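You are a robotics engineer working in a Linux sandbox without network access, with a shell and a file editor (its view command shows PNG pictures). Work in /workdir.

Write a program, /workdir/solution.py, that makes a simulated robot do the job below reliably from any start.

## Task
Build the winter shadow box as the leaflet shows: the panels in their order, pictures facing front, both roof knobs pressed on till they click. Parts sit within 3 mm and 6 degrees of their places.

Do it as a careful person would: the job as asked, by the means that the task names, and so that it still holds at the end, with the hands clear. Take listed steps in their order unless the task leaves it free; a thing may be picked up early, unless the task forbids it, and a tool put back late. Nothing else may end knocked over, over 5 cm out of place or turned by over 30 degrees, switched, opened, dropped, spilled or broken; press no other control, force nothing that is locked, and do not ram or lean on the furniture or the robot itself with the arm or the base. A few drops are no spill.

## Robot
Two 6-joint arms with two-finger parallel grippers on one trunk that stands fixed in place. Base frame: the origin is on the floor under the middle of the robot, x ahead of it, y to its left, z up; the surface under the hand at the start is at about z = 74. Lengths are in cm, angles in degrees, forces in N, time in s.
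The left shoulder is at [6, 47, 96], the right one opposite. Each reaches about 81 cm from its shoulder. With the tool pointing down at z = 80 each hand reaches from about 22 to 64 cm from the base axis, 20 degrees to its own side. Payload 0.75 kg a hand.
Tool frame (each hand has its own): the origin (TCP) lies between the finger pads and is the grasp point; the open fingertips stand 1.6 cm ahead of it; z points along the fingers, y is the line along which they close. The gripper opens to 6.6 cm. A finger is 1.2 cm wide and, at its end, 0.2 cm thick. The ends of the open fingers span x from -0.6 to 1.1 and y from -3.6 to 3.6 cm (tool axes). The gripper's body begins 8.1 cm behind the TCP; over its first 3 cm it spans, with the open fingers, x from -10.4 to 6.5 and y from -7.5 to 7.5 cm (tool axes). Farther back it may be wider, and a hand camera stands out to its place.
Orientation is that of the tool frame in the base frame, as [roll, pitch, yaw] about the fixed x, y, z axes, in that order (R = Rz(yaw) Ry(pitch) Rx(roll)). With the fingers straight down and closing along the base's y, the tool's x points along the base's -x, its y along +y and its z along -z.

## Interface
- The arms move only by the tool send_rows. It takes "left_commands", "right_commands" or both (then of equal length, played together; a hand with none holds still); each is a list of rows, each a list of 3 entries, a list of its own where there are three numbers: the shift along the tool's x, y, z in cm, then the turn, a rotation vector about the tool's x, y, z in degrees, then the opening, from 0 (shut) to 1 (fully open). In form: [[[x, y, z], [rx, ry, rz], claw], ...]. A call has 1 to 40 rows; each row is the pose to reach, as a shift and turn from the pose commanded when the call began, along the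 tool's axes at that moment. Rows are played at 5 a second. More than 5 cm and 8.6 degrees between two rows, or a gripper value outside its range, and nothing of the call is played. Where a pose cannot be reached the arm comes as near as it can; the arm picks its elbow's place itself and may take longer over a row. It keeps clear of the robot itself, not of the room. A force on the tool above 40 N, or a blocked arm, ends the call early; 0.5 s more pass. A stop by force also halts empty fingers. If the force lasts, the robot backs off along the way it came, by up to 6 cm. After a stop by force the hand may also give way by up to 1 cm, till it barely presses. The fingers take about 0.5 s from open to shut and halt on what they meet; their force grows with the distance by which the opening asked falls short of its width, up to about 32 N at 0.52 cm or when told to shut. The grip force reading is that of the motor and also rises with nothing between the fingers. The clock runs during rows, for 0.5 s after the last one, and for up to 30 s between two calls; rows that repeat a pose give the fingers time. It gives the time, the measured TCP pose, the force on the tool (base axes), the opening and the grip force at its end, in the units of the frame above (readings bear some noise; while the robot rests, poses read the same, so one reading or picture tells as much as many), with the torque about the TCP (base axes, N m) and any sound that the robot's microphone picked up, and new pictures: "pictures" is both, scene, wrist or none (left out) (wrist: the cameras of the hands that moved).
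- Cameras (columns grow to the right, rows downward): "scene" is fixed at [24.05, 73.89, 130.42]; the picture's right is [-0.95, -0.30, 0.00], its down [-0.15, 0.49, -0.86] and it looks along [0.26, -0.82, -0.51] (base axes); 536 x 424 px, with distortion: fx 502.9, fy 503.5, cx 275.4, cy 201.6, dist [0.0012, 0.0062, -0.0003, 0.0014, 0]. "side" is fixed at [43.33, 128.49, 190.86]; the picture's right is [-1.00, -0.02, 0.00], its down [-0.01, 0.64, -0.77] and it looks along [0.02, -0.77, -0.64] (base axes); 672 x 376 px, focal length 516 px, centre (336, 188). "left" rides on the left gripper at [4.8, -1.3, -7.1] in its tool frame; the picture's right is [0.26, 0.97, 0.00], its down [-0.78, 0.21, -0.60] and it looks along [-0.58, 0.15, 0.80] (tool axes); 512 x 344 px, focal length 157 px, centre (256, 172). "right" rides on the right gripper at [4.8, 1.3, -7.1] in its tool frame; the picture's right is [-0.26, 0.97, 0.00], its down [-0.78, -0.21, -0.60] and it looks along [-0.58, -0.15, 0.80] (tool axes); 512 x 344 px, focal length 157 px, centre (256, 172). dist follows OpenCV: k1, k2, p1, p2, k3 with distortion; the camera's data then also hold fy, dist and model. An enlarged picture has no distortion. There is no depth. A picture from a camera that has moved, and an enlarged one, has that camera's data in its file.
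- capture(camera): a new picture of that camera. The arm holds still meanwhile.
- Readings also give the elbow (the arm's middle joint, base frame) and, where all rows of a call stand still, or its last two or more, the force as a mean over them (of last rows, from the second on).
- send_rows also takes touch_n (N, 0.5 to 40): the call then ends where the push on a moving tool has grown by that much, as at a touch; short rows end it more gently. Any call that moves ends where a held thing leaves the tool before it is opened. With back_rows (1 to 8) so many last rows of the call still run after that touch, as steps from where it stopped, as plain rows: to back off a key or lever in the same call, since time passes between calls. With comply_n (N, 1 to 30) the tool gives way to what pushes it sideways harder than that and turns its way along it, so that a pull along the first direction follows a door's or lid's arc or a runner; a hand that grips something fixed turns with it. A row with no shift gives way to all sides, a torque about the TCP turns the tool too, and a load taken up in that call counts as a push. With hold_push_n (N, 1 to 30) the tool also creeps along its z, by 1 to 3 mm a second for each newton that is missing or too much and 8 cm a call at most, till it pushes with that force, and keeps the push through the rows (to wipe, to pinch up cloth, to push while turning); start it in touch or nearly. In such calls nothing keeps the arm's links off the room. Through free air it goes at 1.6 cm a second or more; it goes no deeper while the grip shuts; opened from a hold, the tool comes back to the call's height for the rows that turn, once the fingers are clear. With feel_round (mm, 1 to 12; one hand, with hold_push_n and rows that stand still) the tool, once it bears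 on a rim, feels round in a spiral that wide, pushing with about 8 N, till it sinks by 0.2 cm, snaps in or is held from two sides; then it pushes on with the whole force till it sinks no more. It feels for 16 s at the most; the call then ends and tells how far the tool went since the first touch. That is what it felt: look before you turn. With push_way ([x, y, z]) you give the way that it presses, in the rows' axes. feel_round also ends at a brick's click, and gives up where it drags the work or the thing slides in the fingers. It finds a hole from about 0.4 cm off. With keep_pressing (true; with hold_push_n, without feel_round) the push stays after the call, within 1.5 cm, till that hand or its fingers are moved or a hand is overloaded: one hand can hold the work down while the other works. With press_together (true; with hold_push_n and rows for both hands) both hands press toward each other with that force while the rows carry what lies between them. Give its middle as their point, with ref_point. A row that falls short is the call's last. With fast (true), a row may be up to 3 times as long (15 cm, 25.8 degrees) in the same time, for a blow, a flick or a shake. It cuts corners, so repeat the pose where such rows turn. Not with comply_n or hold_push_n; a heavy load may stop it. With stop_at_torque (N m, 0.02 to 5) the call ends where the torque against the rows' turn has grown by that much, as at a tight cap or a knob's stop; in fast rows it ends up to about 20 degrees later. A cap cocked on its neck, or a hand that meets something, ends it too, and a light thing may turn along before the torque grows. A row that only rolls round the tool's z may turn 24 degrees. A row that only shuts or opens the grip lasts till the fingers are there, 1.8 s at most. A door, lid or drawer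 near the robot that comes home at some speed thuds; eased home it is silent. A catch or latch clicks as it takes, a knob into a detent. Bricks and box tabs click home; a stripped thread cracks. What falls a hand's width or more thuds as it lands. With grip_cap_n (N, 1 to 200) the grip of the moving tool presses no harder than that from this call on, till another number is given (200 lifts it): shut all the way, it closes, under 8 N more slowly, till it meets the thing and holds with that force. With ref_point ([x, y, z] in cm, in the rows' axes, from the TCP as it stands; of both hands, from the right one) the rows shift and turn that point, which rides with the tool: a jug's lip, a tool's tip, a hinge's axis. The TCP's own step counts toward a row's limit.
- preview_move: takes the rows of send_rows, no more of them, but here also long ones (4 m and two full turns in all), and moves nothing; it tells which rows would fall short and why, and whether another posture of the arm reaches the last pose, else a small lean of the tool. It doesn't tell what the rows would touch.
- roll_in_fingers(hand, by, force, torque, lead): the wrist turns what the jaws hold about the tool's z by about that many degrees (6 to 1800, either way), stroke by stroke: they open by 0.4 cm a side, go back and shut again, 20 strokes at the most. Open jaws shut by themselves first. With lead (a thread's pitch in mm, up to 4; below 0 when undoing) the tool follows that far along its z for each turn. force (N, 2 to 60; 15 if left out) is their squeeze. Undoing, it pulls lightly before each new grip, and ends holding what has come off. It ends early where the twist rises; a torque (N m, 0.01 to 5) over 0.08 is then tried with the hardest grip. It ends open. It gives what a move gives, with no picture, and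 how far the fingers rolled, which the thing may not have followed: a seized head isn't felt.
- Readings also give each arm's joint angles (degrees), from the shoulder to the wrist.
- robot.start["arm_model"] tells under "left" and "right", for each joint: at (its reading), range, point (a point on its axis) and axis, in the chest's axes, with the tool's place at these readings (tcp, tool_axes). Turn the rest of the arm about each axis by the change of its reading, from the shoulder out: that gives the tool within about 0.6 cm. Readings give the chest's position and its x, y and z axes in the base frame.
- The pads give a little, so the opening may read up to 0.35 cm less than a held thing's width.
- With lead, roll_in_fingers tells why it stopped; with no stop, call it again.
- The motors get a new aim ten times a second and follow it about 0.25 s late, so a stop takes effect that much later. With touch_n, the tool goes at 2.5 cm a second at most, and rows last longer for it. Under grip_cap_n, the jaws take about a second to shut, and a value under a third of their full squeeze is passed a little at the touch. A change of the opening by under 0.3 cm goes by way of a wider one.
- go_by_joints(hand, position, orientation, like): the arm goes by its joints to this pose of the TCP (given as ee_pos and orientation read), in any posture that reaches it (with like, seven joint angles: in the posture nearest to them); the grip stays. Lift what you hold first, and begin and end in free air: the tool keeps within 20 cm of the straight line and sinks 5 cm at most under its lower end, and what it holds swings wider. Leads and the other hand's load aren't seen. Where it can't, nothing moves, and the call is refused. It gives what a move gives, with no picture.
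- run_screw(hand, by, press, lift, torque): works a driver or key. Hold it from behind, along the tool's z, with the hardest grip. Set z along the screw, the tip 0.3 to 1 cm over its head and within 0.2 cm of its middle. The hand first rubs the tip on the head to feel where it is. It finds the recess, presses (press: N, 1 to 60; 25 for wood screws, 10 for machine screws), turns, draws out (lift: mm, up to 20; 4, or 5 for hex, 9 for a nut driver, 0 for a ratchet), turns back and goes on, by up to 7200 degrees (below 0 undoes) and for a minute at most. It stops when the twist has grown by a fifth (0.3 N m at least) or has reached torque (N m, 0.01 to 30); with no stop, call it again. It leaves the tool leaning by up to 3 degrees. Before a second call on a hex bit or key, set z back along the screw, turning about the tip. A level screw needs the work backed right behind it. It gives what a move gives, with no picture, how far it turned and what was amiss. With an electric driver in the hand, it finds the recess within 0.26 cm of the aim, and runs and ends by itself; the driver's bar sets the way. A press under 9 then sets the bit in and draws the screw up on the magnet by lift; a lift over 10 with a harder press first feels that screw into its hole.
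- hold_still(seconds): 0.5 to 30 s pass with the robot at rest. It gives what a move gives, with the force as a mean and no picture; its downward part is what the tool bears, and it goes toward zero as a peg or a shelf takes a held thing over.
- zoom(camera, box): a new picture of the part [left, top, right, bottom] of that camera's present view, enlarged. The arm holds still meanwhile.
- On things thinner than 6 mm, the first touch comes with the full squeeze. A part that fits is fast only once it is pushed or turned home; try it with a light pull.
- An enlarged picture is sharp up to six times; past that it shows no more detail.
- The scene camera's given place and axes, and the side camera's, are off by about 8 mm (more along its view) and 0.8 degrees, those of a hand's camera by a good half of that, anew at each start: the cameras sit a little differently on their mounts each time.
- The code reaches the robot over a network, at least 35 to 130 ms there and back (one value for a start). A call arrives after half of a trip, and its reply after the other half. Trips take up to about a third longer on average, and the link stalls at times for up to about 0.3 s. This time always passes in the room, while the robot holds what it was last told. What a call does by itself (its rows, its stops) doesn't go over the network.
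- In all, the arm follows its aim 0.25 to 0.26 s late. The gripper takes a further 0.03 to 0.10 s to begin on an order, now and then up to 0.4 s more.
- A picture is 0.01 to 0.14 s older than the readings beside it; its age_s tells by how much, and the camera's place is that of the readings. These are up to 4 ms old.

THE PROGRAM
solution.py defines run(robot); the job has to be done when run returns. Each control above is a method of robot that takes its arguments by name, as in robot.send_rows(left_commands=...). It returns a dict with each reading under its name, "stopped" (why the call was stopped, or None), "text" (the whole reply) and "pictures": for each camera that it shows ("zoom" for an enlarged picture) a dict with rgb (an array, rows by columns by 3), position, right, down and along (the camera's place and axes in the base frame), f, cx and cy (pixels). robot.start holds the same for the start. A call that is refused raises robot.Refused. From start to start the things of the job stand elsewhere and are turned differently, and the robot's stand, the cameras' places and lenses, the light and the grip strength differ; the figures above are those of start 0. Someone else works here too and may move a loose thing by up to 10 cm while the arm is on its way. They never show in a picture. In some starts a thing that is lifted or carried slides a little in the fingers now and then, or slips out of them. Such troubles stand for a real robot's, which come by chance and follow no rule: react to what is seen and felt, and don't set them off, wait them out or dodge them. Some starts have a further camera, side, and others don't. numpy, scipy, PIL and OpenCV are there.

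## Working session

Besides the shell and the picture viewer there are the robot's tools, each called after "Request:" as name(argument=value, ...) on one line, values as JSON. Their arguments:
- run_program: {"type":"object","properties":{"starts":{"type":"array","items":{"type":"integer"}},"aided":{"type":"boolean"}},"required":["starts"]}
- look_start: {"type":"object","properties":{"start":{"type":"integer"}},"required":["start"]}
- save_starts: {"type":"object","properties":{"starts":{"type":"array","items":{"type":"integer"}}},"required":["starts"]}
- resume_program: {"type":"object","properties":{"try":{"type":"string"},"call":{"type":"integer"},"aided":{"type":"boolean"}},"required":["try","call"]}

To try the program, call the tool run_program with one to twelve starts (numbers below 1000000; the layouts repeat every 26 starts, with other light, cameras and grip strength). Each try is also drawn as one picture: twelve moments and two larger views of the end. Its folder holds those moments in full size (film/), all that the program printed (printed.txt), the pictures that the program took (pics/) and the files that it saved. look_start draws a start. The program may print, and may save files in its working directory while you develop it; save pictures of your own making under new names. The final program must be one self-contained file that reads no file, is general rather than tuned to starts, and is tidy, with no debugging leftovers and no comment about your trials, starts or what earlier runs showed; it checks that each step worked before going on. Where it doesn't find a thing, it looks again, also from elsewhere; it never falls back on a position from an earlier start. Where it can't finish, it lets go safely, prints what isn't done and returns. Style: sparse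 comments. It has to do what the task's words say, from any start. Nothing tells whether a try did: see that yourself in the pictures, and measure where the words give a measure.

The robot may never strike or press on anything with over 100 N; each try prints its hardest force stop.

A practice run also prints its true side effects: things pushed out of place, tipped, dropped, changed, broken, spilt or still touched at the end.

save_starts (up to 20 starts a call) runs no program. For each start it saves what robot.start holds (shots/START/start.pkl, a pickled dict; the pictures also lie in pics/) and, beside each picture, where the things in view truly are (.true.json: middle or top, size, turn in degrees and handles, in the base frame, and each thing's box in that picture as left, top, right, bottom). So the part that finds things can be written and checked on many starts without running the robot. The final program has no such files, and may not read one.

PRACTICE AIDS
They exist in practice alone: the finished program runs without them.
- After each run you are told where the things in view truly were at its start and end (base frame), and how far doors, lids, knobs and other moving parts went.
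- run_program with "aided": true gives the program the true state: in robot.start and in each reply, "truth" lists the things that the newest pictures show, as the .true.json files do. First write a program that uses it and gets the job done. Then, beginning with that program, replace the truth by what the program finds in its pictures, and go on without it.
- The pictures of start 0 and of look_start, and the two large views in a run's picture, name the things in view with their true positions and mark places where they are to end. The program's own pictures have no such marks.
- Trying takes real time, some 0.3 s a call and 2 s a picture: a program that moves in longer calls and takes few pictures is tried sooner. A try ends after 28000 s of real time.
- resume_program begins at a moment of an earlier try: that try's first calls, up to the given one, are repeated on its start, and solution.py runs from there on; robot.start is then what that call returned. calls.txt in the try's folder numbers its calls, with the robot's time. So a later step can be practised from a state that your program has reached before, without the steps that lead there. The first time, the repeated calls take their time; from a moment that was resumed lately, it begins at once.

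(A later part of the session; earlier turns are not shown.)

```bash
cd /workdir && cat src/a_base.py src/b_shapes.py src/rec.py
```

```text
import contextlib
import functools
import itertools
import math

import cv2
import numpy as np
from scipy import ndimage, optimize, spatial
from scipy.spatial.transform import Rotation

X, Y, Z = np.eye(3)
SIDE = {"left": 1, "right": -1}


def unit(v):
    v = np.asarray(v, float)
    return v / (np.linalg.norm(v, axis=-1, keepdims=True) + 1e-12)


def rot(axis, deg):
    return cv2.Rodrigues(unit(axis) * math.radians(deg))[0]


def rotvec(R):
    return Rotation.from_matrix(R).as_rotvec()


def pose(p=(0, 0, 0), R=None):
    T = np.eye(4)
    T[:3, 3] = p
    if R is not None:
        T[:3, :3] = R
    return T


def inv(T):
    return pose(-T[:3, :3].T @ T[:3, 3], T[:3, :3].T)


def apply(T, pts):
    return np.asarray(pts, float) @ T[:3, :3].T + T[:3, 3]


def step(v):
    """The pose made of a shift v[:3] and a rotation vector v[3:]."""
    return pose(v[:3], cv2.Rodrigues(np.asarray(v[3:], float))[0])


def twist(T):
    return np.r_[T[:3, 3], rotvec(T[:3, :3])]


def shifted(T, d):
    return pose(T[:3, 3] + np.asarray(d, float), T[:3, :3])


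def apart(A, B):
    """Distance (cm) and angle (degrees) between two poses."""
    v = twist(inv(A) @ B)
    return np.linalg.norm(v[:3]), math.degrees(np.linalg.norm(v[3:]))


def between(A, B, s):
    return A @ step(s * twist(inv(A) @ B))


def yaw_of(T):
    return math.degrees(math.atan2(T[1, 0], T[0, 0]))


def wrap(deg):
    return (deg + 180) % 360 - 180


# ---------------------------------------------------------------- shapes (cm)

STEP, OUTLINE, GAP, LINE = range(4)

# ln(red / green), ln(blue / green), the tolerance of each, and the range of brightness
COLOURS = {
    "wood": (0.21, -0.38, 0.16, 0.16, 25, 300), "brass": (0.22, -0.75, 0.3, 0.5, 25, 300), "mat": (0.0, 0.01, 0.16, 0.16, 10, 190),
    "finger": (0.05, -0.05, 0.4, 0.4, 0, 105), "wax": (0.05, -0.09, 0.13, 0.15, 70, 300), "flame": (0.3, -0.75, 0.22, 0.28, 55, 300),
    "knob": (0.85, -0.08, 0.2, 0.42, 20, 300), "sky": (-0.28, 0.45, 0.14, 0.14, 10, 190), "mountain": (0.25, 0.29, 0.13, 0.13, 10, 210),
    "tower": (-0.5, -0.06, 0.14, 0.14, 10, 210), "cottage": (0.85, -0.02, 0.2, 0.2, 10, 210), "fir": (-0.33, -0.33, 0.14, 0.14, 10, 190),
    "snowman": (0.05, -0.08, 0.12, 0.12, 70, 300), "arch": (0.24, -0.72, 0.13, 0.13, 30, 300),
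}
PAINTS, PALETTE = list(COLOURS), np.array(list(COLOURS.values()), np.float32)
PANELS = ["sky", "mountain", "tower", "cottage", "fir", "snowman", "arch"]
TAWNY, PALE = np.isin(PAINTS, ("wood", "brass")), np.isin(PAINTS, ("wax", "snowman"))


def likeness(rgb, paint):
    """From 0 to 1: how well colours agree with a paint, in any light."""
    r0, b0, dr, db, low, high = np.moveaxis(PALETTE[paint], -1, 0)
    log = np.log(rgb + 4)
    r, b, grey = log[..., 0] - log[..., 1], log[..., 2] - log[..., 1], rgb.mean(-1)
    vivid = np.clip((r * r0 + b * b0) / (r0 * r0 + b0 * b0), 0.65, 1.5)
    miss = ((r - vivid * r0) / dr) ** 2 + ((b - vivid * b0) / db) ** 2
    return np.clip(np.minimum(grey - low, high - grey) / 30 + 1, 0, 1) / (1 + miss * miss)


class Shape:
    """A thing's edges, to be matched in pictures, and its convex solids."""

    def __init__(self, convex=False, blur=0.03):
        self.edges, self.solids, self.corners = [], [], []
        self.convex, self.blur = convex, blur

    def edge(self, a, b, n1, n2, paint, kind=STEP, out=None):
        out = np.add(n1, n2) if out is None else out
        self.edges.append(np.r_[a, b, n1, n2, out, PAINTS.index(paint), kind])

    def solid(self, lo, hi):
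        self.hull([(x, y, z) for x in (lo[0], hi[0]) for y in (lo[1], hi[1]) for z in (lo[2], hi[2])])

    def hull(self, pts):
        """A solid from eight corners, ordered as those of a box."""
        pts, planes = np.array(pts, float), []
        for i, j, k in ((0, 1, 2), (4, 5, 6), (0, 1, 4), (2, 3, 6), (0, 2, 4), (1, 3, 5)):
            n = unit(np.cross(pts[j] - pts[i], pts[k] - pts[i]))
            n *= np.sign(n @ (pts[i] - pts.mean(0)))
            planes.append(np.r_[n, -(pts @ n).max()])
        self.solids.append(planes)
        self.corners.append(pts)

    def column(self, r, height):
        for a in np.arange(4) * 45:
            self.hull(np.array([(x, y, z) for x in (-r, r) for y in (-0.4 * r, 0.4 * r) for z in (0, height)]) @ rot(Z, a))

    def box(self, lo, hi, paint, radius=0.0, foot=True, kind=STEP):
        lo, hi, E = np.minimum(lo, hi), np.maximum(lo, hi), np.eye(3)
        self.solid(lo + 0.3 * radius, hi - 0.3 * radius)
        mid, half = (lo + hi) / 2, (hi - lo) / 2 - radius
        turns = np.radians(np.linspace(0, 90, 4 if radius else 2))
        for i, j, k in ((0, 1, 2), (1, 2, 0), (2, 0, 1)):
            for u in (E[j], -E[j]):
                for v in (E[k], -E[k]):
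                    if not foot and (u + v)[2] < 0:
                        continue
                    fan = [u * math.cos(t) + v * math.sin(t) for t in turns]
                    for n1, n2 in zip(fan, fan[1:]):
                        c = mid + half * (u + v) + radius * unit(n1 + n2)
                        self.edge(c - half * E[i], c + half * E[i], n1, n2, paint, OUTLINE if radius else kind)

    def lathe(self, x, y, profile, paint, n=32):
        """An upright round body from its (radius, height) profile, foot first."""
        def at(a, r, z):
            return np.array([x + r * math.cos(a), y + r * math.sin(a), z])

        d = np.diff(profile, axis=0)
        slopes = [(0, -1)] + [tuple(unit((dz, -dr))) for dr, dz in d] + [(0, 1)]
        h = math.pi / n
        for a in np.arange(n) * 2 * h:
            for i, (r, z) in enumerate(profile):
                n1, n2 = (at(a, *s) - (x, y, 0) for s in slopes[i:i + 2])
                self.edge(at(a - h, r, z), at(a + h, r, z), n1, n2, paint, OUTLINE)
                if i + 1 < len(profile):
                    n1, n2 = (at(a + s, *slopes[i + 1]) - (x, y, 0) for s in (-h, h))
                    self.edge(at(a, r, z), at(a, *profile[i + 1]), n1, n2, paint, OUTLINE)

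    def circle(self, x, y, z, r, paint, kind, inward=False, n=32):
        for a in np.arange(n) * 2 * math.pi / n:
            u, t = np.array([math.cos(a), math.sin(a), 0]), np.array([-math.sin(a), math.cos(a), 0])
            c, out = np.array([x, y, z]) + r * u, -u if inward else u
            e = t * r * math.pi / n
            self.edge(c - e, c + e, Z, Z if kind == GAP else out, paint, kind, out)

    def done(self):
        self.edges = np.array(self.edges).reshape(-1, 17)
        self.solids, self.corners = np.array(self.solids), np.array(self.corners)
        self.skin = np.concatenate([skin(c) for c in self.corners])
        return self


def skin(corners, spacing=0.8):
    """Points all over a solid given by its eight corners."""
    counts = [int(np.linalg.norm(corners[i] - corners[0]) / spacing) + 2 for i in (4, 2, 1)]
    u = np.stack(np.meshgrid(*(np.linspace(0, 1, n) for n in counts)), -1).reshape(-1, 3)
    u = u[((u == 0) | (u == 1)).any(1)]
    w = np.stack([1 - u, u], -1)
    return np.einsum("na,nb,nc,abcd->nd", w[:, 0], w[:, 1], w[:, 2], corners.reshape(2, 2, 2, 3))


def domed(r, z0, z1, rim):
    t = np.radians(np.linspace(0, 90, 5))
    return [(r, z0)] + list(zip(r - rim + rim * np.cos(t), z1 - rim + rim * np.sin(t)))


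# The frame's y runs from its front to its back; every thing's z starts at its underside.
FLOOR, WALL_TOP, RING_TOP, PEG_TOP, MAT_TOP = 1.8, 11.9, 2.28, 13.52, 0.6
GROOVES = -2.6 + 1.8 * np.arange(3, -4, -1)
RINGS, PEGS = [(-4, 6.5), (4, 6.5)], [(-7.1, -2.6), (7.1, -2.6)]
SLOTS = [(-17.2, y) for y in (-10, -3, 4, 11)] + [(17.2, y) for y in (-3, 4, 11)]
ROOF_THICK, HANDLE_TOP, KNOB_TOP, PANEL_TOP = 0.45, 2.29, 1.95, 10.0


def frame_shape():
    s, top, slit, flare = Shape(), WALL_TOP, 0.165, 0.465
    s.box((-8, -9.2, 0.18), (8, 9.2, FLOOR), "wood", 0.19)
    for k in (1, -1):
        rib, wall, n = 5.9 * k, 6.5 * k, -k * X
        s.box((wall, -9, FLOOR), (7.7 * k, 3.8, top), "wood", foot=False)
        s.edges = [e for e in s.edges if not np.allclose((e[0], e[3]), wall)]
        s.solid((rib, -8.9, FLOOR), (wall, 3.7, top - 0.5))
        for y in GROOVES:
            for d in (1, -1):
                slope = unit(Z - d * Y)
                s.edge((rib, y + d * slit, FLOOR), (rib, y + d * slit, top - 0.5), n, n, "wood", GAP, -d * Y)
                s.edge((rib, y + d * flare, top), (wall, y + d * flare, top), Z, slope, "wood")
                s.edge((rib, y + d * slit, top - 0.5), (rib, y + d * flare, top), n, slope, "wood")
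            s.edge((wall, y - flare, top), (wall, y + flare, top), Z, n, "wood")
        for y0, y1 in zip(GROOVES[1:], GROOVES):
            s.edge((rib, y0 + flare, top), (rib, y1 - flare, top), Z, n, "wood")
        for x, facing in ((rib, n), (7.7 * k, -n)):
            s.edge((x, -9, FLOOR), (x, 3.8, FLOOR), facing, facing, "wood", STEP, -Z)
        for y, facing in ((-9, -Y), (3.8, Y)):
            s.edge((rib, y, FLOOR), (rib, y, top - 0.5), n, facing, "wood")
    for x, y in PEGS:
        s.lathe(x, y, [(0.3, top), (0.3, PEG_TOP - 0.2), (0.17, PEG_TOP)], "wood", 16)
        s.circle(x, y, PEG_TOP, 0.17, "wood", STEP, n=8)
        s.solid((x - 0.2, y - 0.2, top), (x + 0.2, y + 0.2, PEG_TOP - 0.1))
    for x, y in RINGS:
        s.circle(x, y, RING_TOP, 2.26, "brass", STEP)
        s.circle(x, y, RING_TOP, 1.91, "brass", STEP, True)
    return s.done()


def board_shape():
    s = Shape()
    s.box((-38.5, -15, -MAT_TOP), (38.5, 15, 0), "mat", kind=OUTLINE)
    s.solids, s.corners = [], []
    for x, y in SLOTS:
        for d in (1, -1):
            s.box((x - RAIL[0], y + d * RAIL[1], 0), (x + RAIL[0], y + d * RAIL[2], RAIL[3]), "wood", 0.1, foot=False)
    for x in np.arange(-37.5, 38):
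        s.edge((x, -14, 0), (x, 14, 0), Z, Z, "mat", LINE, X)
    for y in range(-14, 15):
        s.edge((-37.5, y, 0), (37.5, y, 0), Z, Z, "mat", LINE, Y)
    return s.done()


RAIL = (5, 0.22, 1.02, 1.6)


def panel_shape(paint):
    s = Shape(convex=True)
    s.box((-6.4, -0.15, 0), (6.4, 0.15, PANEL_TOP), paint, kind=OUTLINE)
    return s.done()


def roof_shape():
    s = Shape()
    s.box((-8, -6.6, 0), (8, 6.6, ROOF_THICK), "wood")
    s.box((-2.8, -0.75, ROOF_THICK), (2.8, 0.75, HANDLE_TOP), "wood", 0.3, foot=False)
    for x, _ in PEGS:
        s.circle(x, 0, ROOF_THICK, 0.37, "wood", GAP, True, 16)
    return s.done()


def light_shape():
    s = Shape(convex=True)
    s.lathe(0, 0, [(1.85, 0), (1.85, 1.66)], "wax")
    s.lathe(0, 0, [(0.36, 1.96), (0.43, 2.36), (0.39, 2.76), (0.23, 3.26), (0.08, 3.56)], "flame", 12)
    s.column(1.85, 1.66)
    s.solid((-0.3, -0.3, 1.66), (0.3, 0.3, 3.6))
    return s.done()


def knob_shape():
    s = Shape(convex=True)
    s.lathe(0, 0, domed(0.9, 0, KNOB_TOP, 0.6), "knob")
    s.column(0.9, KNOB_TOP - 0.1)
    return s.done()


@functools.lru_cache(None)
def gripper_shape(gap, side):
    s = Shape(blur=0.2)
    sections = [(1.6, -0.1, 0.9, 0, 0.25), (-2.4, -1.55, 1.9, 0.3, 1.95), (-4.6, -2.4, 3.1, 0.45, 2.55), (-8.1, -2.7, 2.6, 0.55, 2.7)]
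    for k in (1, -1):
        for pair in zip(sections, sections[1:]):
            s.hull([(p[i], k * (gap / 2 + p[j]), p[0]) for i in (1, 2) for j in (3, 4) for p in pair])
        tip, heel, back = (np.array([x, k * (gap / 2 + y), 1.6]) for x, y in ((0.9, 0), (-0.07, 0), (0.9, 0.23)))
        s.edge(back, back + 2.2 * np.array([0.21, 0.434 * k, -1]), X, -X, "finger", OUTLINE, X + k * Y + Z)
        s.edge(tip, heel, X, -X, "finger", OUTLINE, 0.3 * Z - k * Y)
        s.edge(heel, heel + 4 * np.array([-0.362, 0.1 * k, -1]), X, -X, "finger", OUTLINE, -k * Y)
    s.solid((-2.5, -7.6, -10.4), (2.5, 7.6, -8.1))
    s.solid((2.5, -1.3 * side - 1.3, -9.8), (6.8, -1.3 * side + 1.3, -7.2))
    s.solid((-11, -2.3, -15.2), (-3, 2.3, -10.7))
    s.solid((-3.7, -3.3, -23), (3.3, 3.3, -10.4))
    return s.done()

import pickle as _pk, time as _tm, traceback as _tb, os as _os
np.set_printoptions(precision=2, suppress=True, linewidth=200)
_out = open('notes.txt', 'w'); _st = {'call': 0, 't': 0, 'n': 0}
def note(*a): print('[%d %.0fs]' % (_st['call'], _st['t']), *a, file=_out, flush=True)
_fit = Belief.fit
def _fit2(self, view, things):
    b = _fit(self, view, things)
    if getattr(self, 'quiet', 0): return b
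    im = np.ascontiguousarray(view.rgb[..., ::-1])
    if b:
        for u, w, k in zip(b['S']['uv'], b['fit'], b['S']['kind']):
            if k != LINE: cv2.circle(im, tuple(np.round(u * 8).astype(int).tolist()), 7, (0, 255, 0) if w > .3 else (255, 0, 255), -1, cv2.LINE_AA, 3)
    cv2.putText(im, '%d %s' % (_st['call'], view.camera.name[:5]), (4, 14), 0, .5, (0, 0, 255), 2)
    cv2.imwrite('o%04d.jpg' % _st['call'], im); return b
Belief.fit = _fit2
class _Rec:
    def __init__(s, r):
        s._r = r; s.start = r.start; s.Refused = r.Refused; s.log = [('start', {}, s._pack(r.start))]
    def _pack(s, d):
        d = dict(d); d['pictures'] = {k: {**v, 'rgb': cv2.imencode('.png', v['rgb'])[1]} for k, v in d.get('pictures', {}).items()}
        return d
    def __getattr__(s, n):
        f = getattr(s._r, n)
        def g(**k):
            _st['call'] += 1
            try: d = f(**k)
            except s._r.Refused as e:
                s.log.append((n, k, 'REFUSED ' + str(e))); note('REFUSED', e); raise
            _st['t'] = d.get('time', _st['t'])
            if d.get('truth'): _st['truth'] = d['truth']
            if d.get('stopped'): note('STOP', d['stopped'][:150])
            for key in d:
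                if 'sound' in key or 'hear' in key: note('SOUND', key, d[key])
            s.log.append((n, k, s._pack(d))); return d
        return g
_run = run
def run(robot):
    r = _Rec(robot); t = _tm.process_time(); w = _tm.time()
    try: _run(r)
    except Exception: open('trace.txt','w').write(_tb.format_exc()); print(_tb.format_exc()[-700:])
    finally:
        _pk.dump(r.log, open('log.pkl', 'wb')); print('cpu %.0f wall %.0f' % (_tm.process_time() - t, _tm.time() - w))
def truly(b, node):
    T = _st.get('truth') or []
    key = {'tea light': 'light', 'frame': 'frame', 'roof': 'roof board'}.get(node.name, node.name)
    c = corners_of(node); mid = apply(node.world(), (0, 0, node.shape.corners[..., 2].max() / 2))
    t = min((t for t in T if key in t['name']), key=lambda t: np.linalg.norm(mid - t['centre']), default=None)
    return ('|', mid.round(1), round(yaw_of(node.world()))) + (('T', t['centre'], t['yaw'], t['tilt']) if t else ())
def _enc(v, N):
    if isinstance(v, Node): return ('node', N.index(v))
    if isinstance(v, dict): return {_enc(k, N): _enc(x, N) for k, x in v.items()}
    return type(v)(_enc(x, N) for x in v) if isinstance(v, (list, set, tuple)) else v
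def _dec(v, N):
    if isinstance(v, tuple) and len(v) == 2 and isinstance(v[0], str) and v[0] == 'node': return N[v[1]]
    if isinstance(v, dict): return {_dec(k, N): _dec(x, N) for k, x in v.items()}
    return type(v)(_dec(x, N) for x in v) if isinstance(v, (list, set, tuple)) else v
def checkpoint(b):
    N = b.belief.nodes
    def plain(n): return _enc({k: v for k, v in vars(n).items() if k not in ('robot', 'belief', 'shape', 'lens', 'reply')}, N)
    _pk.dump(([plain(n) for n in N], b.belief.P, plain(b)), open('ck%d.pkl' % _st['call'], 'wb')); note('CHECKPOINT')
def restore(b, S, call):
    N = b.belief.nodes; _st['call'] = call
    for n, d in zip(N + [b], S[0] + [S[2]]): vars(n).update(_dec(d, N))
    b.belief.P = S[1]
    for a in b.arms: a.read({**b.robot.start, 'pictures': {}})
```

```bash
cd /workdir && cat src/c_see.py src/d_arm.py
```

```text
# ---------------------------------------------------------------- pictures

def hidden(pts, solids):
    """Which points lie behind one of the solids; both are given in the camera's frame."""
    if not len(solids) or not len(pts):
        return np.zeros(len(pts), bool)
    flat = solids.reshape(-1, 4).astype(np.float32)
    rate = (flat[:, :3] @ pts.T.astype(np.float32)).reshape(-1, 6, len(pts))
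    rate[rate == 0] = 1e-9
    t = -flat[:, 3].reshape(-1, 6, 1) / rate
    enter = np.where(rate < 0, t, -np.inf).max(1)
    leave = np.where(rate > 0, t, np.inf).min(1)
    return ((enter < leave) & (enter < 0.998) & (leave > 0)).any(0)


def planes_in(T, solids, grow=0.0):
    n = solids[..., :3] @ T[:3, :3].T
    return np.concatenate([n, (solids[..., 3] - n @ T[:3, 3] - grow)[..., None]], -1)


def outline(shape, T, view, spacing, margin):
    """Points on the edges that face the camera; T is the shape's pose in the camera's frame."""
    e = shape.edges
    to_eye = inv(T)[:3, 3] - (e[:, 0:3] + e[:, 3:6]) / 2
    d1, d2 = (to_eye * e[:, 6:9]).sum(1), (to_eye * e[:, 9:12]).sum(1)
    rim = (d1 > 0) != (d2 > 0)
    keep = np.flatnonzero(np.where(e[:, 16] == OUTLINE, rim, (d1 > 0) | (d2 > 0)))
    a, b = apply(T, e[keep, 0:3]), apply(T, e[keep, 3:6])
    pieces = np.ceil(np.linalg.norm(b - a, axis=1) / 1.5).astype(int)
    i = np.repeat(np.arange(len(a)), pieces)
    d = (b - a)[i] / pieces[i, None]
    a = a[i] + d * (np.arange(len(i)) - (np.cumsum(pieces) - pieces)[i])[:, None]
    ok = (a[:, 2] > 2) & (a[:, 2] + d[:, 2] > 2)
    a, d, k = a[ok], d[ok], keep[i][ok]
    ua, ub = view.project(a), view.project(a + d)
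    ok = view.inside((ua + ub) / 2, margin + 60)
    a, d, k, run = a[ok], d[ok], k[ok], (ub - ua)[ok]
    length = np.linalg.norm(run, axis=1) + 1e-9
    ends = np.cumsum(length * np.where(e[k, 16] == LINE, 0.3, 1))
    s = np.arange(spacing / 2, ends[-1] if len(ends) else 0, spacing)
    i = np.searchsorted(ends, s)
    pts = a[i] + d[i] * (1 - (ends[i] - s) / np.diff(ends, prepend=0)[i])[:, None]
    uv, k = view.project(pts), k[i]
    normal = run[i][:, ::-1] * (1, -1) / length[i, None]
    outward = view.project(pts + 0.01 * e[k, 12:15] @ T[:3, :3].T) - uv
    normal *= np.where((outward * normal).sum(1) < 0, -1, 1)[:, None]
    kind = np.where(rim[k] & (e[k, 16] == STEP), OUTLINE, e[k, 16]).astype(int)
    found = {"pts": pts, "uv": uv, "normal": normal, "paint": e[k, 15].astype(int), "kind": kind, "edge": k}
    return chosen(found, view.inside(uv, margin))


def chosen(samples, ok):
    return {k: v[ok] for k, v in samples.items()}


class View:
    """One picture, with the camera node that took it."""

    def __init__(self, pic, camera):
        self.camera, self.rgb, self.f = camera, pic["rgb"], pic["f"]
        self.c = np.array([pic["cx"], pic["cy"]]) - 0.5
        if pic.get("dist") is not None:
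            K = np.array([[self.f, 0, self.c[0]], [0, self.f, self.c[1]], [0, 0, 1]])
            lens = K.copy()
            lens[1, 1] = pic.get("fy", self.f)
            self.rgb = cv2.undistort(self.rgb, lens, np.array(pic["dist"], float), None, K)
        self.img = self.rgb.astype(np.float32)
        self.size = np.array(self.rgb.shape[1::-1])
        self.levels = {}

    def project(self, pts):
        return self.f * pts[..., :2] / pts[..., 2:] + self.c

    def rays(self, uv):
        uv = (np.asarray(uv, float) - self.c) / self.f
        return np.concatenate([uv, np.ones(uv.shape[:-1] + (1,))], -1)

    def inside(self, uv, margin=0):
        return ((uv > -margin) & (uv < self.size - 1 + margin)).all(-1)

    def read(self, uv):
        uv = uv.astype(np.float32)
        return cv2.remap(self.img, uv[..., 0], uv[..., 1], cv2.INTER_LINEAR, borderMode=cv2.BORDER_REPLICATE)

    def peaks(self, S, reach):
        """Offsets and strengths of the picture's edges along each sample's normal, and the contrast to be had there."""
        s = np.arange(-reach - 4, reach + 5)
        line = S["uv"][:, None] + S["normal"][:, None] * s[None, :, None]
        along = (S["normal"][:, ::-1] * (1, -1))[:, None]
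        C = sum(self.read(line + a * along) for a in (-1.5, 0, 1.5)) / 3
        D, grey = ndimage.gaussian_filter1d(C, 0.8, axis=1, order=1), C.mean(2)
        level = ndimage.uniform_filter1d(grey, 5, axis=1)
        ridge = np.maximum(3 * (ndimage.gaussian_filter1d(grey, 0.9, axis=1) - ndimage.gaussian_filter1d(grey, 2, axis=1)), 0)
        kind = S["kind"][:, None]
        g = np.select([kind == GAP, kind == LINE], [np.maximum(-D.mean(2), 0), ridge / 3], np.linalg.norm(D, axis=2) / 1.73)
        a, b, c = g[:, 3:-5], g[:, 4:-4], g[:, 5:-3]
        top = (b >= a) & (b > c)
        offset = s[4:-4] + np.where(top, (a - c) / (2 * (a - 2 * b + c) - 1e-9), 0)
        q = (b / (level[:, 4:-4] + 15)) ** 2
        strength = top * q / (q + np.where(kind == GAP, 0.04, 0.018) ** 2)
        paint = S["paint"][:, None]
        inner, outer = likeness(C[:, 2:-6], paint), likeness(C[:, 6:-2], paint)
        darker = np.clip(8 * (grey[:, 6:-2] - grey[:, 2:-6]) / (level[:, 4:-4] + 15), -1, 1)
        alike = outer * np.where(PALE[paint], 1 - np.maximum(-darker, 0), 1)
        contrast = np.where((kind == OUTLINE) & ~TAWNY[paint], 1 - 0.6 * alike, 1)
        return offset, strength * inner * contrast, contrast[:, reach]

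    def maps(self, level):
        """Edge strength by direction, and likeness to each paint, in a picture shrunk by 2**level."""
        if level not in self.levels:
            k = 2 ** level
            small = cv2.resize(self.img, None, fx=1 / k, fy=1 / k, interpolation=cv2.INTER_AREA)
            soft = cv2.GaussianBlur(small, (0, 0), 0.6)
            gx, gy = (cv2.Sobel(soft, cv2.CV_32F, *d, ksize=3) / 8 for d in ((1, 0), (0, 1)))
            light = cv2.blur(soft.mean(2), (3, 3)) + 15
            xx, xy, yy = ((a * b).mean(2) / light ** 2 for a, b in ((gx, gx), (gx, gy), (gy, gy)))
            power, angle = (xx + yy) / (xx + yy + 0.045 ** 2), 0.5 * np.arctan2(2 * xy, xx - yy)
            edges = []
            for a in np.arange(8) * math.pi / 8:
                e = cv2.GaussianBlur(power * np.cos(angle - a) ** 8, (0, 0), 0.9)
                edges.append(e - 0.8 * cv2.GaussianBlur(e, (0, 0), 5))
            paints = [cv2.GaussianBlur(cv2.dilate(likeness(small, p).astype(np.float32), np.ones((3, 3))), (0, 0), 0.7)
                      for p in range(len(PAINTS))]
            self.levels[level] = [np.pad(np.array(m, np.float32), ((0, 0), (1, 1), (1, 1))) for m in (edges, paints)]
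        return self.levels[level]

    def rough_score(self, uv, normal, paint, level):
        """How well sample places (guesses x samples x 2) lie on edges of their paint."""
        edges, paints = self.maps(level)
        h, w = edges.shape[1:]
        at = (uv + 0.5) / 2 ** level + 1
        cell = np.clip(at[..., 1], 0, h - 1).astype(np.int32) * w + np.clip(at[..., 0], 0, w - 1).astype(np.int32)
        way = np.round(np.arctan2(normal[..., 1], normal[..., 0]) * 8 / math.pi).astype(np.int32) % 8
        return edges.ravel()[way * (h * w) + cell] * paints.ravel()[paint * (h * w) + cell]


# ---------------------------------------------------------------- where things are

def adjoint(T):
    R, t = T[:3, :3], T[:3, 3]
    return np.block([[R, np.cross(t, R.T).T], [np.zeros((3, 3)), R]])


def spread(cm, deg):
    return np.r_[np.broadcast_to(cm, 3), np.radians(np.broadcast_to(deg, 3))]


class Node:
    """A pose relative to a parent; its uncertainty is a block of the belief's covariance."""

    def __init__(self, name, cols, shape=None):
        self.name, self.cols, self.shape = name, cols, shape
        self.T, self.parent, self.known = np.eye(4), None, False
        self.basis, self.buried = np.eye(6), 0.0

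    def local(self, delta=None):
        return self.T if delta is None else self.T @ step(self.basis @ delta[self.cols])

    def world(self, delta=None):
        return self.parent.world(delta) @ self.local(delta) if self.parent else self.local(delta)

    def chain(self):
        return [self] + (self.parent.chain() if self.parent else [])

    def commit(self, delta):
        self.T = self.local(delta)


class Belief:
    """Poses of hands, cameras and things with one joint covariance, kept up from pictures."""

    def __init__(self):
        self.nodes, self.P = [], np.zeros((0, 0))
        self.rng = np.random.default_rng(0)

    def room_for(self, n):
        self.P = np.pad(self.P, (0, n))
        return np.arange(len(self.P) - n, len(self.P))

    def add(self, name, shape=None):
        self.nodes.append(Node(name, self.room_for(6), shape))
        return self.nodes[-1]

    def put(self, node, T, sigma, parent=None):
        """Set a node anew; T is relative to the parent."""
        node.T, node.parent, node.known = T, parent, True
        self.P[node.cols], self.P[:, node.cols] = 0, 0
        self.loosen(node, sigma)

    def loosen(self, node, sigma, about=None):
        """Add doubt to a node's pose, in its own axes or in those of a pose relative to it."""
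        G = np.diag(sigma) if about is None else adjoint(about) * sigma
        self.P[np.ix_(node.cols, node.cols)] += G @ G.T

    def motion(self, node, other, delta=None, frame=None):
        """How the state moves node relative to other, as a twist in the given frame (other's own)."""
        if frame is None:
            frame = other.world(delta)
        B, back = np.zeros((6, len(self.P))), inv(frame)
        for sign, end in ((1, node), (-1, other)):
            for n in end.chain() if end else []:
                B[:, n.cols] += sign * adjoint(back @ n.world(delta)) @ n.basis
        return B

    def doubt(self, node, other):
        """Standard deviations of node's pose relative to other, in node's axes."""
        B = self.motion(node, other, frame=node.world())
        return np.sqrt(np.diag(B @ self.P @ B.T))

    def hand_to(self, node, parent):
        """Let node ride with another parent from now on."""
        W = node.world()
        F = np.eye(len(self.P))
        F[node.cols] = self.motion(node, parent, frame=W)
        self.P = F @ self.P @ F.T
        node.T, node.parent = inv(parent.world()) @ W if parent else W, parent

    def commit(self, delta):
        for n in self.nodes:
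            n.commit(delta)

    def tell(self, H, miss, sigma):
        """A linear measurement: H @ delta = miss, within sigma."""
        K = self.P @ H.T @ np.linalg.inv(H @ self.P @ H.T + np.diag(np.square(sigma)))
        self.P = self.P - K @ H @ self.P
        self.commit(K @ miss)

    def blocks(self, view, delta=None, margin=0):
        """The solids of each thing that may show in a picture, in the camera's frame."""
        back, blocks = inv(view.camera.world(delta)), {}
        for n in (n for n in self.nodes if n.shape and n.known):
            T = back @ n.world(delta)
            c = apply(T, n.shape.corners)
            uv = view.project(np.concatenate([c[..., :2], np.maximum(c[..., 2:], 0.01)], -1))
            seen = (c[..., 2].max(1) > 1) & (uv.max(1) > -margin - 5).all(1) & (uv.min(1) < view.size + margin + 5).all(1)
            planes = planes_in(T, n.shape.solids[seen])
            blocks[n] = planes[planes[..., 3].max(1, initial=0) > (1.2 if n is view.camera.parent else 0)]
        return blocks

    def samples(self, view, things, delta, spacing=5, margin=-5, lines=True):
        back, blocks, parts = inv(view.camera.world(delta)), self.blocks(view, delta, margin), []
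        for i, n in enumerate(things):
            S = outline(n.shape, back @ n.world(delta), view, spacing, margin)
            if not lines:
                S = chosen(S, S["kind"] != LINE)
            if n.buried:
                S = chosen(S, apply(inv(back @ n.world(delta)), S["pts"])[:, 2] > n.buried)
            solids = [p - (0, 0, 0, -0.04 if m is n else m.shape.blur) for m, p in blocks.items() if m is not n or not n.shape.convex]
            S["thing"] = np.full(len(S["uv"]), i)
            parts.append(chosen(S, ~hidden(S["pts"], np.concatenate(solids))))
        return {k: np.concatenate([p[k] for p in parts]) for k in parts[0]}

    def flow(self, view, things, delta, S, root):
        """Each sample's motion in the picture (samples x 2 x state), for the whitened state."""
        P = S["pts"]
        J = np.zeros((len(P), 2, root.shape[1]))
        g = np.concatenate([np.broadcast_to(np.eye(2), (len(P), 2, 2)), -P[:, :2, None] / P[:, 2:, None]], 2) * (view.f / P[:, 2:, None])
        g = np.concatenate([g, np.cross(P[:, None], g)], 2)
        for i, n in enumerate(things):
            J[S["thing"] == i] = g[S["thing"] == i] @ (self.motion(n, view.camera, delta) @ root)
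        return J

    def guesses(self, view, things, root):
        """A few states under which the things lie roughly on the picture's edges."""
        zero = np.zeros(root.shape[1])
        S = self.samples(view, things, None, 3, 30, lines=False)
        if len(S["uv"]) < 10:
            return [zero]
        S = chosen(S, np.unique(np.linspace(0, len(S["uv"]) - 1, 350).astype(int)))
        J = self.flow(view, things, None, S, root).reshape(-1, len(zero))
        _, size, axes = np.linalg.svd(J / math.sqrt(len(S["uv"])), full_matrices=False)
        if size[0] < 1.5:
            return [zero]
        k = min(9, max(1, (size > 0.5).sum()))
        size, axes = size[:k], axes[:k]
        J, uv = (J @ axes.T).T.astype(np.float32), S["uv"].astype(np.float32)
        top = int(np.clip(math.ceil(math.log2(size[0] / 9)), 0, 3))
        z = self.rng.normal(size=(4000 if size[0] > 5 else 1000, k)) * 1.25
        z[0] = 0
        for level in [top] + list(range(top, -1, -1)) + [0]:
            z = z.astype(np.float32)
            score = view.rough_score(uv + (z @ J).reshape(len(z), -1, 2), S["normal"], S["paint"], level)
            score = score.mean(1) - 0.0008 * (z * z).sum(1)
            order, best = np.argsort(-score)[:400], []
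            while len(order) and len(best) < 16:
                best.append(z[order[0]])
                order = order[np.linalg.norm((z[order] - best[-1]) * size, axis=1) > 2 * 2 ** level + 1]
            best = np.array(best)
            jitter = self.rng.normal(size=(len(best), 120, k)) * np.minimum(1.3 * 2 ** level / size, 0.8)
            jitter *= np.linspace(0, 1.3, 120)[:, None]
            z = (best[:, None] + jitter).reshape(-1, k)
        return [zero] + list(best[:5] @ axes)

    def refine(self, view, things, root, z, rounds):
        for sigma, lines in rounds:
            S = self.samples(view, things, root @ z, lines=lines)
            if len(S["uv"]) < 8:
                return None
            J = np.einsum("na,nak->nk", S["normal"], self.flow(view, things, root @ z, S, root))
            offset, strength, contrast = view.peaks(S, int(2 * sigma + 2.5))
            noise = 0.5 ** 2 + (0.02 * view.f / S["pts"][:, 2]) ** 2
            start, rows = z, np.arange(len(J))
            for _ in range(3):
                miss = offset - (J @ (z - start))[:, None]
                fit = strength * np.exp(-0.5 * (miss / sigma) ** 2)
                pick = fit.argmax(1)
                fit, miss = fit[rows, pick], miss[rows, pick]
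                total = np.bincount(S["thing"], fit, len(things))
                w = fit / noise * np.minimum(0.4, 80 / (total + 1))[S["thing"]]
                H = np.eye(len(z)) + J.T @ (J * w[:, None])
                z = z + np.linalg.solve(H, J.T @ (w * miss) - z)
        solid = S["kind"] != LINE
        count, found, best = (np.bincount(S["thing"], w * solid, len(things)) for w in (1.0, fit, 0.25 + 0.75 * contrast))
        return {"z": z, "H": H, "root": root, "count": count, "share": found / np.maximum(best, 1), "S": S, "fit": fit,
                "merit": (fit - 0.3)[solid].sum() + (fit - 0.15)[~solid].sum() - z @ z}

    def fit(self, view, things):
        """The state that best lays the things' edges on those of a picture."""
        value, vector = np.linalg.eigh(self.P)
        root = vector[:, value > 1e-11] * np.sqrt(value[value > 1e-11])
        moving = np.concatenate([self.motion(n, view.camera) @ root for n in things])
        _, size, axes = np.linalg.svd(moving, full_matrices=False)
        root = root @ axes[size > 1e-7].T
        rounds = ((3.5, False), (2, False), (1.5, True), (1.2, True))
        fits = [f for f in (self.refine(view, things, root, z, rounds) for z in self.guesses(view, things, root)) if f]
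        best = max(fits, key=lambda f: f["merit"], default=None)
        return best and self.refine(view, things, root, best["z"], ((1.5, True), (1.2, True)))

    def match(self, view, things, need=0.4):
        """Take in what a picture shows of the things; tells which were seen and which are not where believed."""
        missed = []
        while things:
            self.last = best = self.fit(view, things)
            if not best:
                break
            shown = best["count"] >= 10
            wrong = shown & (best["share"] < need)
            if wrong.any():
                worst = np.where(wrong, best["share"], 1).argmin()
                missed.append(things[worst])
                things = things[:worst] + things[worst + 1:]
                continue
            root = best["root"]
            self.P = self.P - root @ (np.eye(root.shape[1]) - np.linalg.inv(best["H"])) @ root.T
            self.commit(root @ best["z"])
            return {n: share for n, share, ok in zip(things, best["share"], shown) if ok}, missed
        return {}, missed


# ---------------------------------------------------------------- the arms

UPPER, FORE, HAND = 30.58, 30.0, 19.97
LIMITS = np.radians([[-170, -150, 14, -120, 8, -172], [170, -9.2, 158, 120, 124, 172]])
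GIVE = 1 / np.repeat([10500, 2500], 3)  # of each joint, in radians per N cm
FLANGE = np.array([-Z, Y, X]).T


def turned(i, a):
    c, s = math.cos(a), math.sin(a)
    return np.array(([[1, 0, 0], [0, c, -s], [0, s, c]], [[c, 0, s], [0, 1, 0], [-s, 0, c]], [[c, -s, 0], [s, c, 0], [0, 0, 1]])[i])


def links(shoulder, q):
    """The tool's pose, and a point on each joint's axis and that axis."""
    R, p, points, axes = np.eye(3), shoulder, [], []
    for i, a, length in zip((2, 1, 1, 0, 1, 0), q, (0, UPPER, FORE, 0, HAND, 0)):
        points.append(p)
        axes.append(R[:, i])
        R = R @ turned(i, a)
        p = p + length * R[:, 0]
    return pose(p, R @ FLANGE), np.array(points), np.array(axes)


def joints_for(shoulder, T, near):
    """The joint angles for a tool pose, nearest to the given ones; None if out of reach."""
    w = T[:3, 3] - HAND * T[:3, 2] - shoulder
    d = np.linalg.norm(w)
    if not 10 < d < UPPER + FORE:
        return None
    bend = math.acos((d * d - UPPER ** 2 - FORE ** 2) / (2 * UPPER * FORE))
    lift = math.asin(w[2] / d) + math.asin(FORE * math.sin(bend) / d)
    az = math.atan2(w[1], w[0])
    M = (turned(2, az) @ turned(1, bend - lift)).T @ T[:3, :3] @ FLANGE.T
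    pitch, options = math.acos(np.clip(M[0, 0], -1, 1)), []
    for s in (1, -1):
        q = np.array([az, -lift, bend, math.atan2(s * M[1, 0], -s * M[2, 0]), s * pitch, math.atan2(s * M[0, 1], s * M[0, 2])])
        options.append(near + (q - near + math.pi) % (2 * math.pi) - math.pi)
    return min(options, key=lambda q: np.abs(q - near).sum())


def jacobian(shoulder, q):
    """The tool's twist, in its own axes, for a turn of each joint."""
    T, points, axes = links(shoulder, q)
    return np.vstack([(np.cross(axes, T[:3, 3] - points) @ T[:3, :3]).T, (axes @ T[:3, :3]).T])


def lag(q, way):
    """How far each joint rests behind its command when driven one way (1) or the other (-1); the arm's weight adds to it."""
    out = (math.cos(q[1]) + math.cos(q[1] + q[2])) / 2 - 0.8
    return np.radians([0, -0.75 - 2.5 * out, out, 0, -0.1 - 0.7 * out, 0] + way * (0.14, 1.15 + 1.1 * out, 0.38, 0.16, 0.2, 0.17))


def tool_reading(reply, name):
    return pose(reply[name + "_ee_pos"], Rotation.from_euler("xyz", reply[name + "_orientation"], degrees=True).as_matrix())


def camera_pose(pic):
    u, _, v = np.linalg.svd(np.c_[pic["right"], pic["down"], pic["along"]])
    return pose(pic["position"], u @ v)


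class Trouble(Exception):
    """A step did not work."""


class Arm(Node):
    """An arm. As a node it is the true tool pose: the joints' readings with unknown offsets, and some slack."""

    SLACK = spread(0.12, 0.2)

    def __init__(self, robot, name, belief):
        super().__init__(name, belief.room_for(12))
        belief.nodes.append(self)
        start, self.side = robot.start, SIDE[name]
        self.robot, self.belief, self.known, self.held, self.both = robot, belief, True, None, [self]
        self.shoulder = start["chest position"] + np.array(start["arm_model"][name]["point"][1])
        self.offset, self.slack, self.q = np.zeros(6), np.zeros(6), None
        self.mount, self.mount_readings = np.eye(4), 0
        belief.loosen(self, np.r_[np.radians([1, 1.3, 1.3, 1.8, 1.5, 1.5]), self.SLACK])
        self.read(start)
        self.aim, self.grip = tool_reading(start, name), 1.0
        self.trim, self.way, self.lead = np.zeros((3, 6))
        self.goal, self.heard = self.q, ""
        self.lens = start["pictures"][name]
        self.camera = belief.add(name + " camera")
        belief.put(self.camera, self.mount, spread((0.3, 0.3, 0.8), 0.45), self)

    def refresh(self):
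        self.T = links(self.shoulder, self.q + self.offset)[0] @ step(self.slack)
        self.basis = np.hstack([jacobian(self.shoulder, self.q + self.offset), np.eye(6)])

    def commit(self, delta):
        T = self.local(delta)
        self.offset = self.offset + delta[self.cols[:6]]
        self.slack = twist(inv(links(self.shoulder, self.q + self.offset)[0]) @ T)
        self.refresh()

    def read(self, reply):
        a, s = reply[self.name + "_joint angles"], self.side
        self.reply, self.gap = reply, reply[self.name + "_finger_gap"]
        self.force = np.array(reply.get(self.name + "_mean force", reply[self.name + "_force"]))
        self.shape = gripper_shape(round(max(self.gap, 0), 2), s)
        T = tool_reading(reply, self.name)
        self.follow(T, np.radians([-s * a[0], a[1] - 78.7, a[3] - 11.3, -s * a[4], a[5], -s * a[6]]))
        if self.name in (reply.get("pictures") or {}):
            self.mount_readings += 1
            self.mount = between(self.mount, inv(T) @ camera_pose(reply["pictures"][self.name]), 1 / self.mount_readings)

    def follow(self, T, q):
        """Take in a reading of the tool's pose, with joint angles near it."""
        miss, weight = twist(inv(links(self.shoulder, q)[0]) @ T), 1 / spread(0.005, 0.03)
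        J = jacobian(self.shoulder, q) * weight[:, None]
        q = q + np.linalg.solve(J.T @ J + np.eye(6) / math.radians(0.1) ** 2, J.T @ (miss * weight))
        moved = 0 if self.q is None else np.abs(q - self.q).sum()
        if moved > 0.002:
            keep, cols = math.exp(-moved), self.cols[6:]
            self.slack = self.slack * keep
            self.belief.P[cols] *= keep
            self.belief.P[:, cols] *= keep
            self.belief.P[cols, cols] += (1 - keep ** 2) * self.SLACK ** 2 + spread(0.008, 0.03) ** 2
        self.q = q
        self.refresh()

    def pose_at(self, q):
        return links(self.shoulder, q + self.offset)[0] @ step(self.slack)

    def joints(self, T, near=None, spare=0.0):
        """The readings at which the tool truly has this pose, or None; spare keeps that many degrees off the limits."""
        near = np.array([-0.7 * self.side, -1, 1, 0, 1, 0]) if near is None else near
        q = joints_for(self.shoulder, T @ inv(step(self.slack)), near + self.offset)
        if q is None:
            return None
        q, spare = q - self.offset, math.radians(spare)
        return q if (q > LIMITS[0] + spare).all() and (q < LIMITS[1] - spare).all() else None

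    def play(self, path, hold=1, learn=True, ease=99, onward=False, **options):
        """Drive the joints through a list of readings, making up for their lag; tells why it stopped early."""
        aims, q = [self.aim], self.goal if onward else self.q
        for goal in path:
            self.way = np.clip(self.way + (goal - q) / 0.0012, -1, 1)
            self.goal = q = goal
            lead, before = self.trim + lag(q, self.way), self.lead
            aim, last, self.lead = links(self.shoulder, q + lead)[0], aims[-1], lead
            n = int(max(*np.divide(apart(last, aim), (4.6, 8)), np.degrees(np.abs(lead - before)).max() / ease)) + 1
            aims += [between(last, aim, (i + 1) / n) for i in range(n)]
        aims = aims[1:] + aims[-1:] * hold
        while aims:
            part, aims = aims[:40], aims[40:]
            rows = [twist(inv(self.aim) @ T) for T in part]
            rows = [[v[:3].tolist(), np.degrees(v[3:]).tolist(), float(self.grip)] for v in rows]
            reply = self.robot.send_rows(**{self.name + "_commands": rows}, **options)
            for arm in self.both:
                arm.read(reply)
            self.heard += " %s" % reply.get("heard", "")
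            if reply["stopped"]:
                self.aim, self.goal = tool_reading(reply, self.name), self.q
                return reply["stopped"]
            self.aim = part[-1]
        if learn and len(path):
            self.trim = self.trim - np.clip(self.q - q, -0.03, 0.03) * (0.5, 0.65, 0.45, 0.5, 0.35, 0.4)
        return None

    def line(self, goals, pace, q):
        """Readings along straight lines from q through tool poses."""
        path, T = [], self.pose_at(q)
        for goal in goals:
            n = int(max(np.divide(apart(T, goal), (pace, 2.5 * pace)))) + 1
            for i in range(n):
                q = self.joints(between(T, goal, (i + 1) / n), q)
                if q is None:
                    raise Trouble("the %s arm cannot reach" % self.name)
                path.append(q)
            T = goal
        return path

    def glide(self, *goals, pace=1.5, **options):
        return self.play(self.line(goals, pace, self.q), **options)

    def sneak(self, T):
        """Come to a pose from just above it, each joint slowly and from one side, so that friction leaves it as expected."""
        high, q = (self.line([P], 99, self.q)[-1] for P in (shifted(T, Z), T))
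        d = np.where(q > high, 1, -1) * np.maximum(np.abs(q - high), math.radians(0.35))
        self.glide(self.pose_at(q - d), pace=1, hold=0, learn=False)
        return self.play([q - d * s for s in np.linspace(1, 0, 7)[1:]], ease=0.3)

    def go_on(self, *goals, pace=0.25):
        """Go on from the last goal without correcting for where the arm has got to, as into a touch."""
        return self.play(self.line(goals, pace, self.goal), learn=False, onward=True)

    def bear(self, T, newtons):
        """Aim at a pose, and past it in such a way that the tool pushes straight down if it is held there."""
        q = self.line([T], 99, self.goal)[-1]
        q = q - newtons * GIVE * (T[2, :3] @ jacobian(self.shoulder, q)[:3])
        return self.play(list(np.linspace(self.goal, q, 4)[1:]), learn=False, onward=True)

    def relax(self):
        """Stop pushing."""
        self.play([self.q], learn=False)

    def swing(self, corners, pace=3.0):
        """Move by the joints through a list of readings, starting and ending gently."""
        qs = np.array([self.q] + list(corners))
        qs = np.concatenate([np.linspace(a, b, 12) for a, b in zip(qs, qs[1:])])
        Ts = [self.pose_at(q) for q in qs]
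        steps = [max(np.divide(apart(A, B), (pace, 2.2 * pace))) + 1e-6 for A, B in zip(Ts, Ts[1:])]
        along = np.cumsum([0] + steps)
        n = int(along[-1]) + 3
        speed = np.minimum(np.minimum(np.arange(n) + 1, n - np.arange(n)), 3)
        at = np.cumsum(speed) / speed.sum() * along[-1]
        return self.play(list(np.array([np.interp(at, along, j) for j in qs.T]).T))

    def clicked(self):
        """Whether the last thing heard was a catch taking."""
        return max(self.heard.rfind("snap"), self.heard.rfind("click")) > self.heard.rfind("pop")

    def feel(self):
        if self.held and self.gap < 0.06:
            raise Trouble("the %s has slipped from the fingers" % self.held.name)

    def fingers(self, gap, **options):
        self.grip = min(1.0, gap / 6.6)
        return self.play([], hold=3, **options)
```

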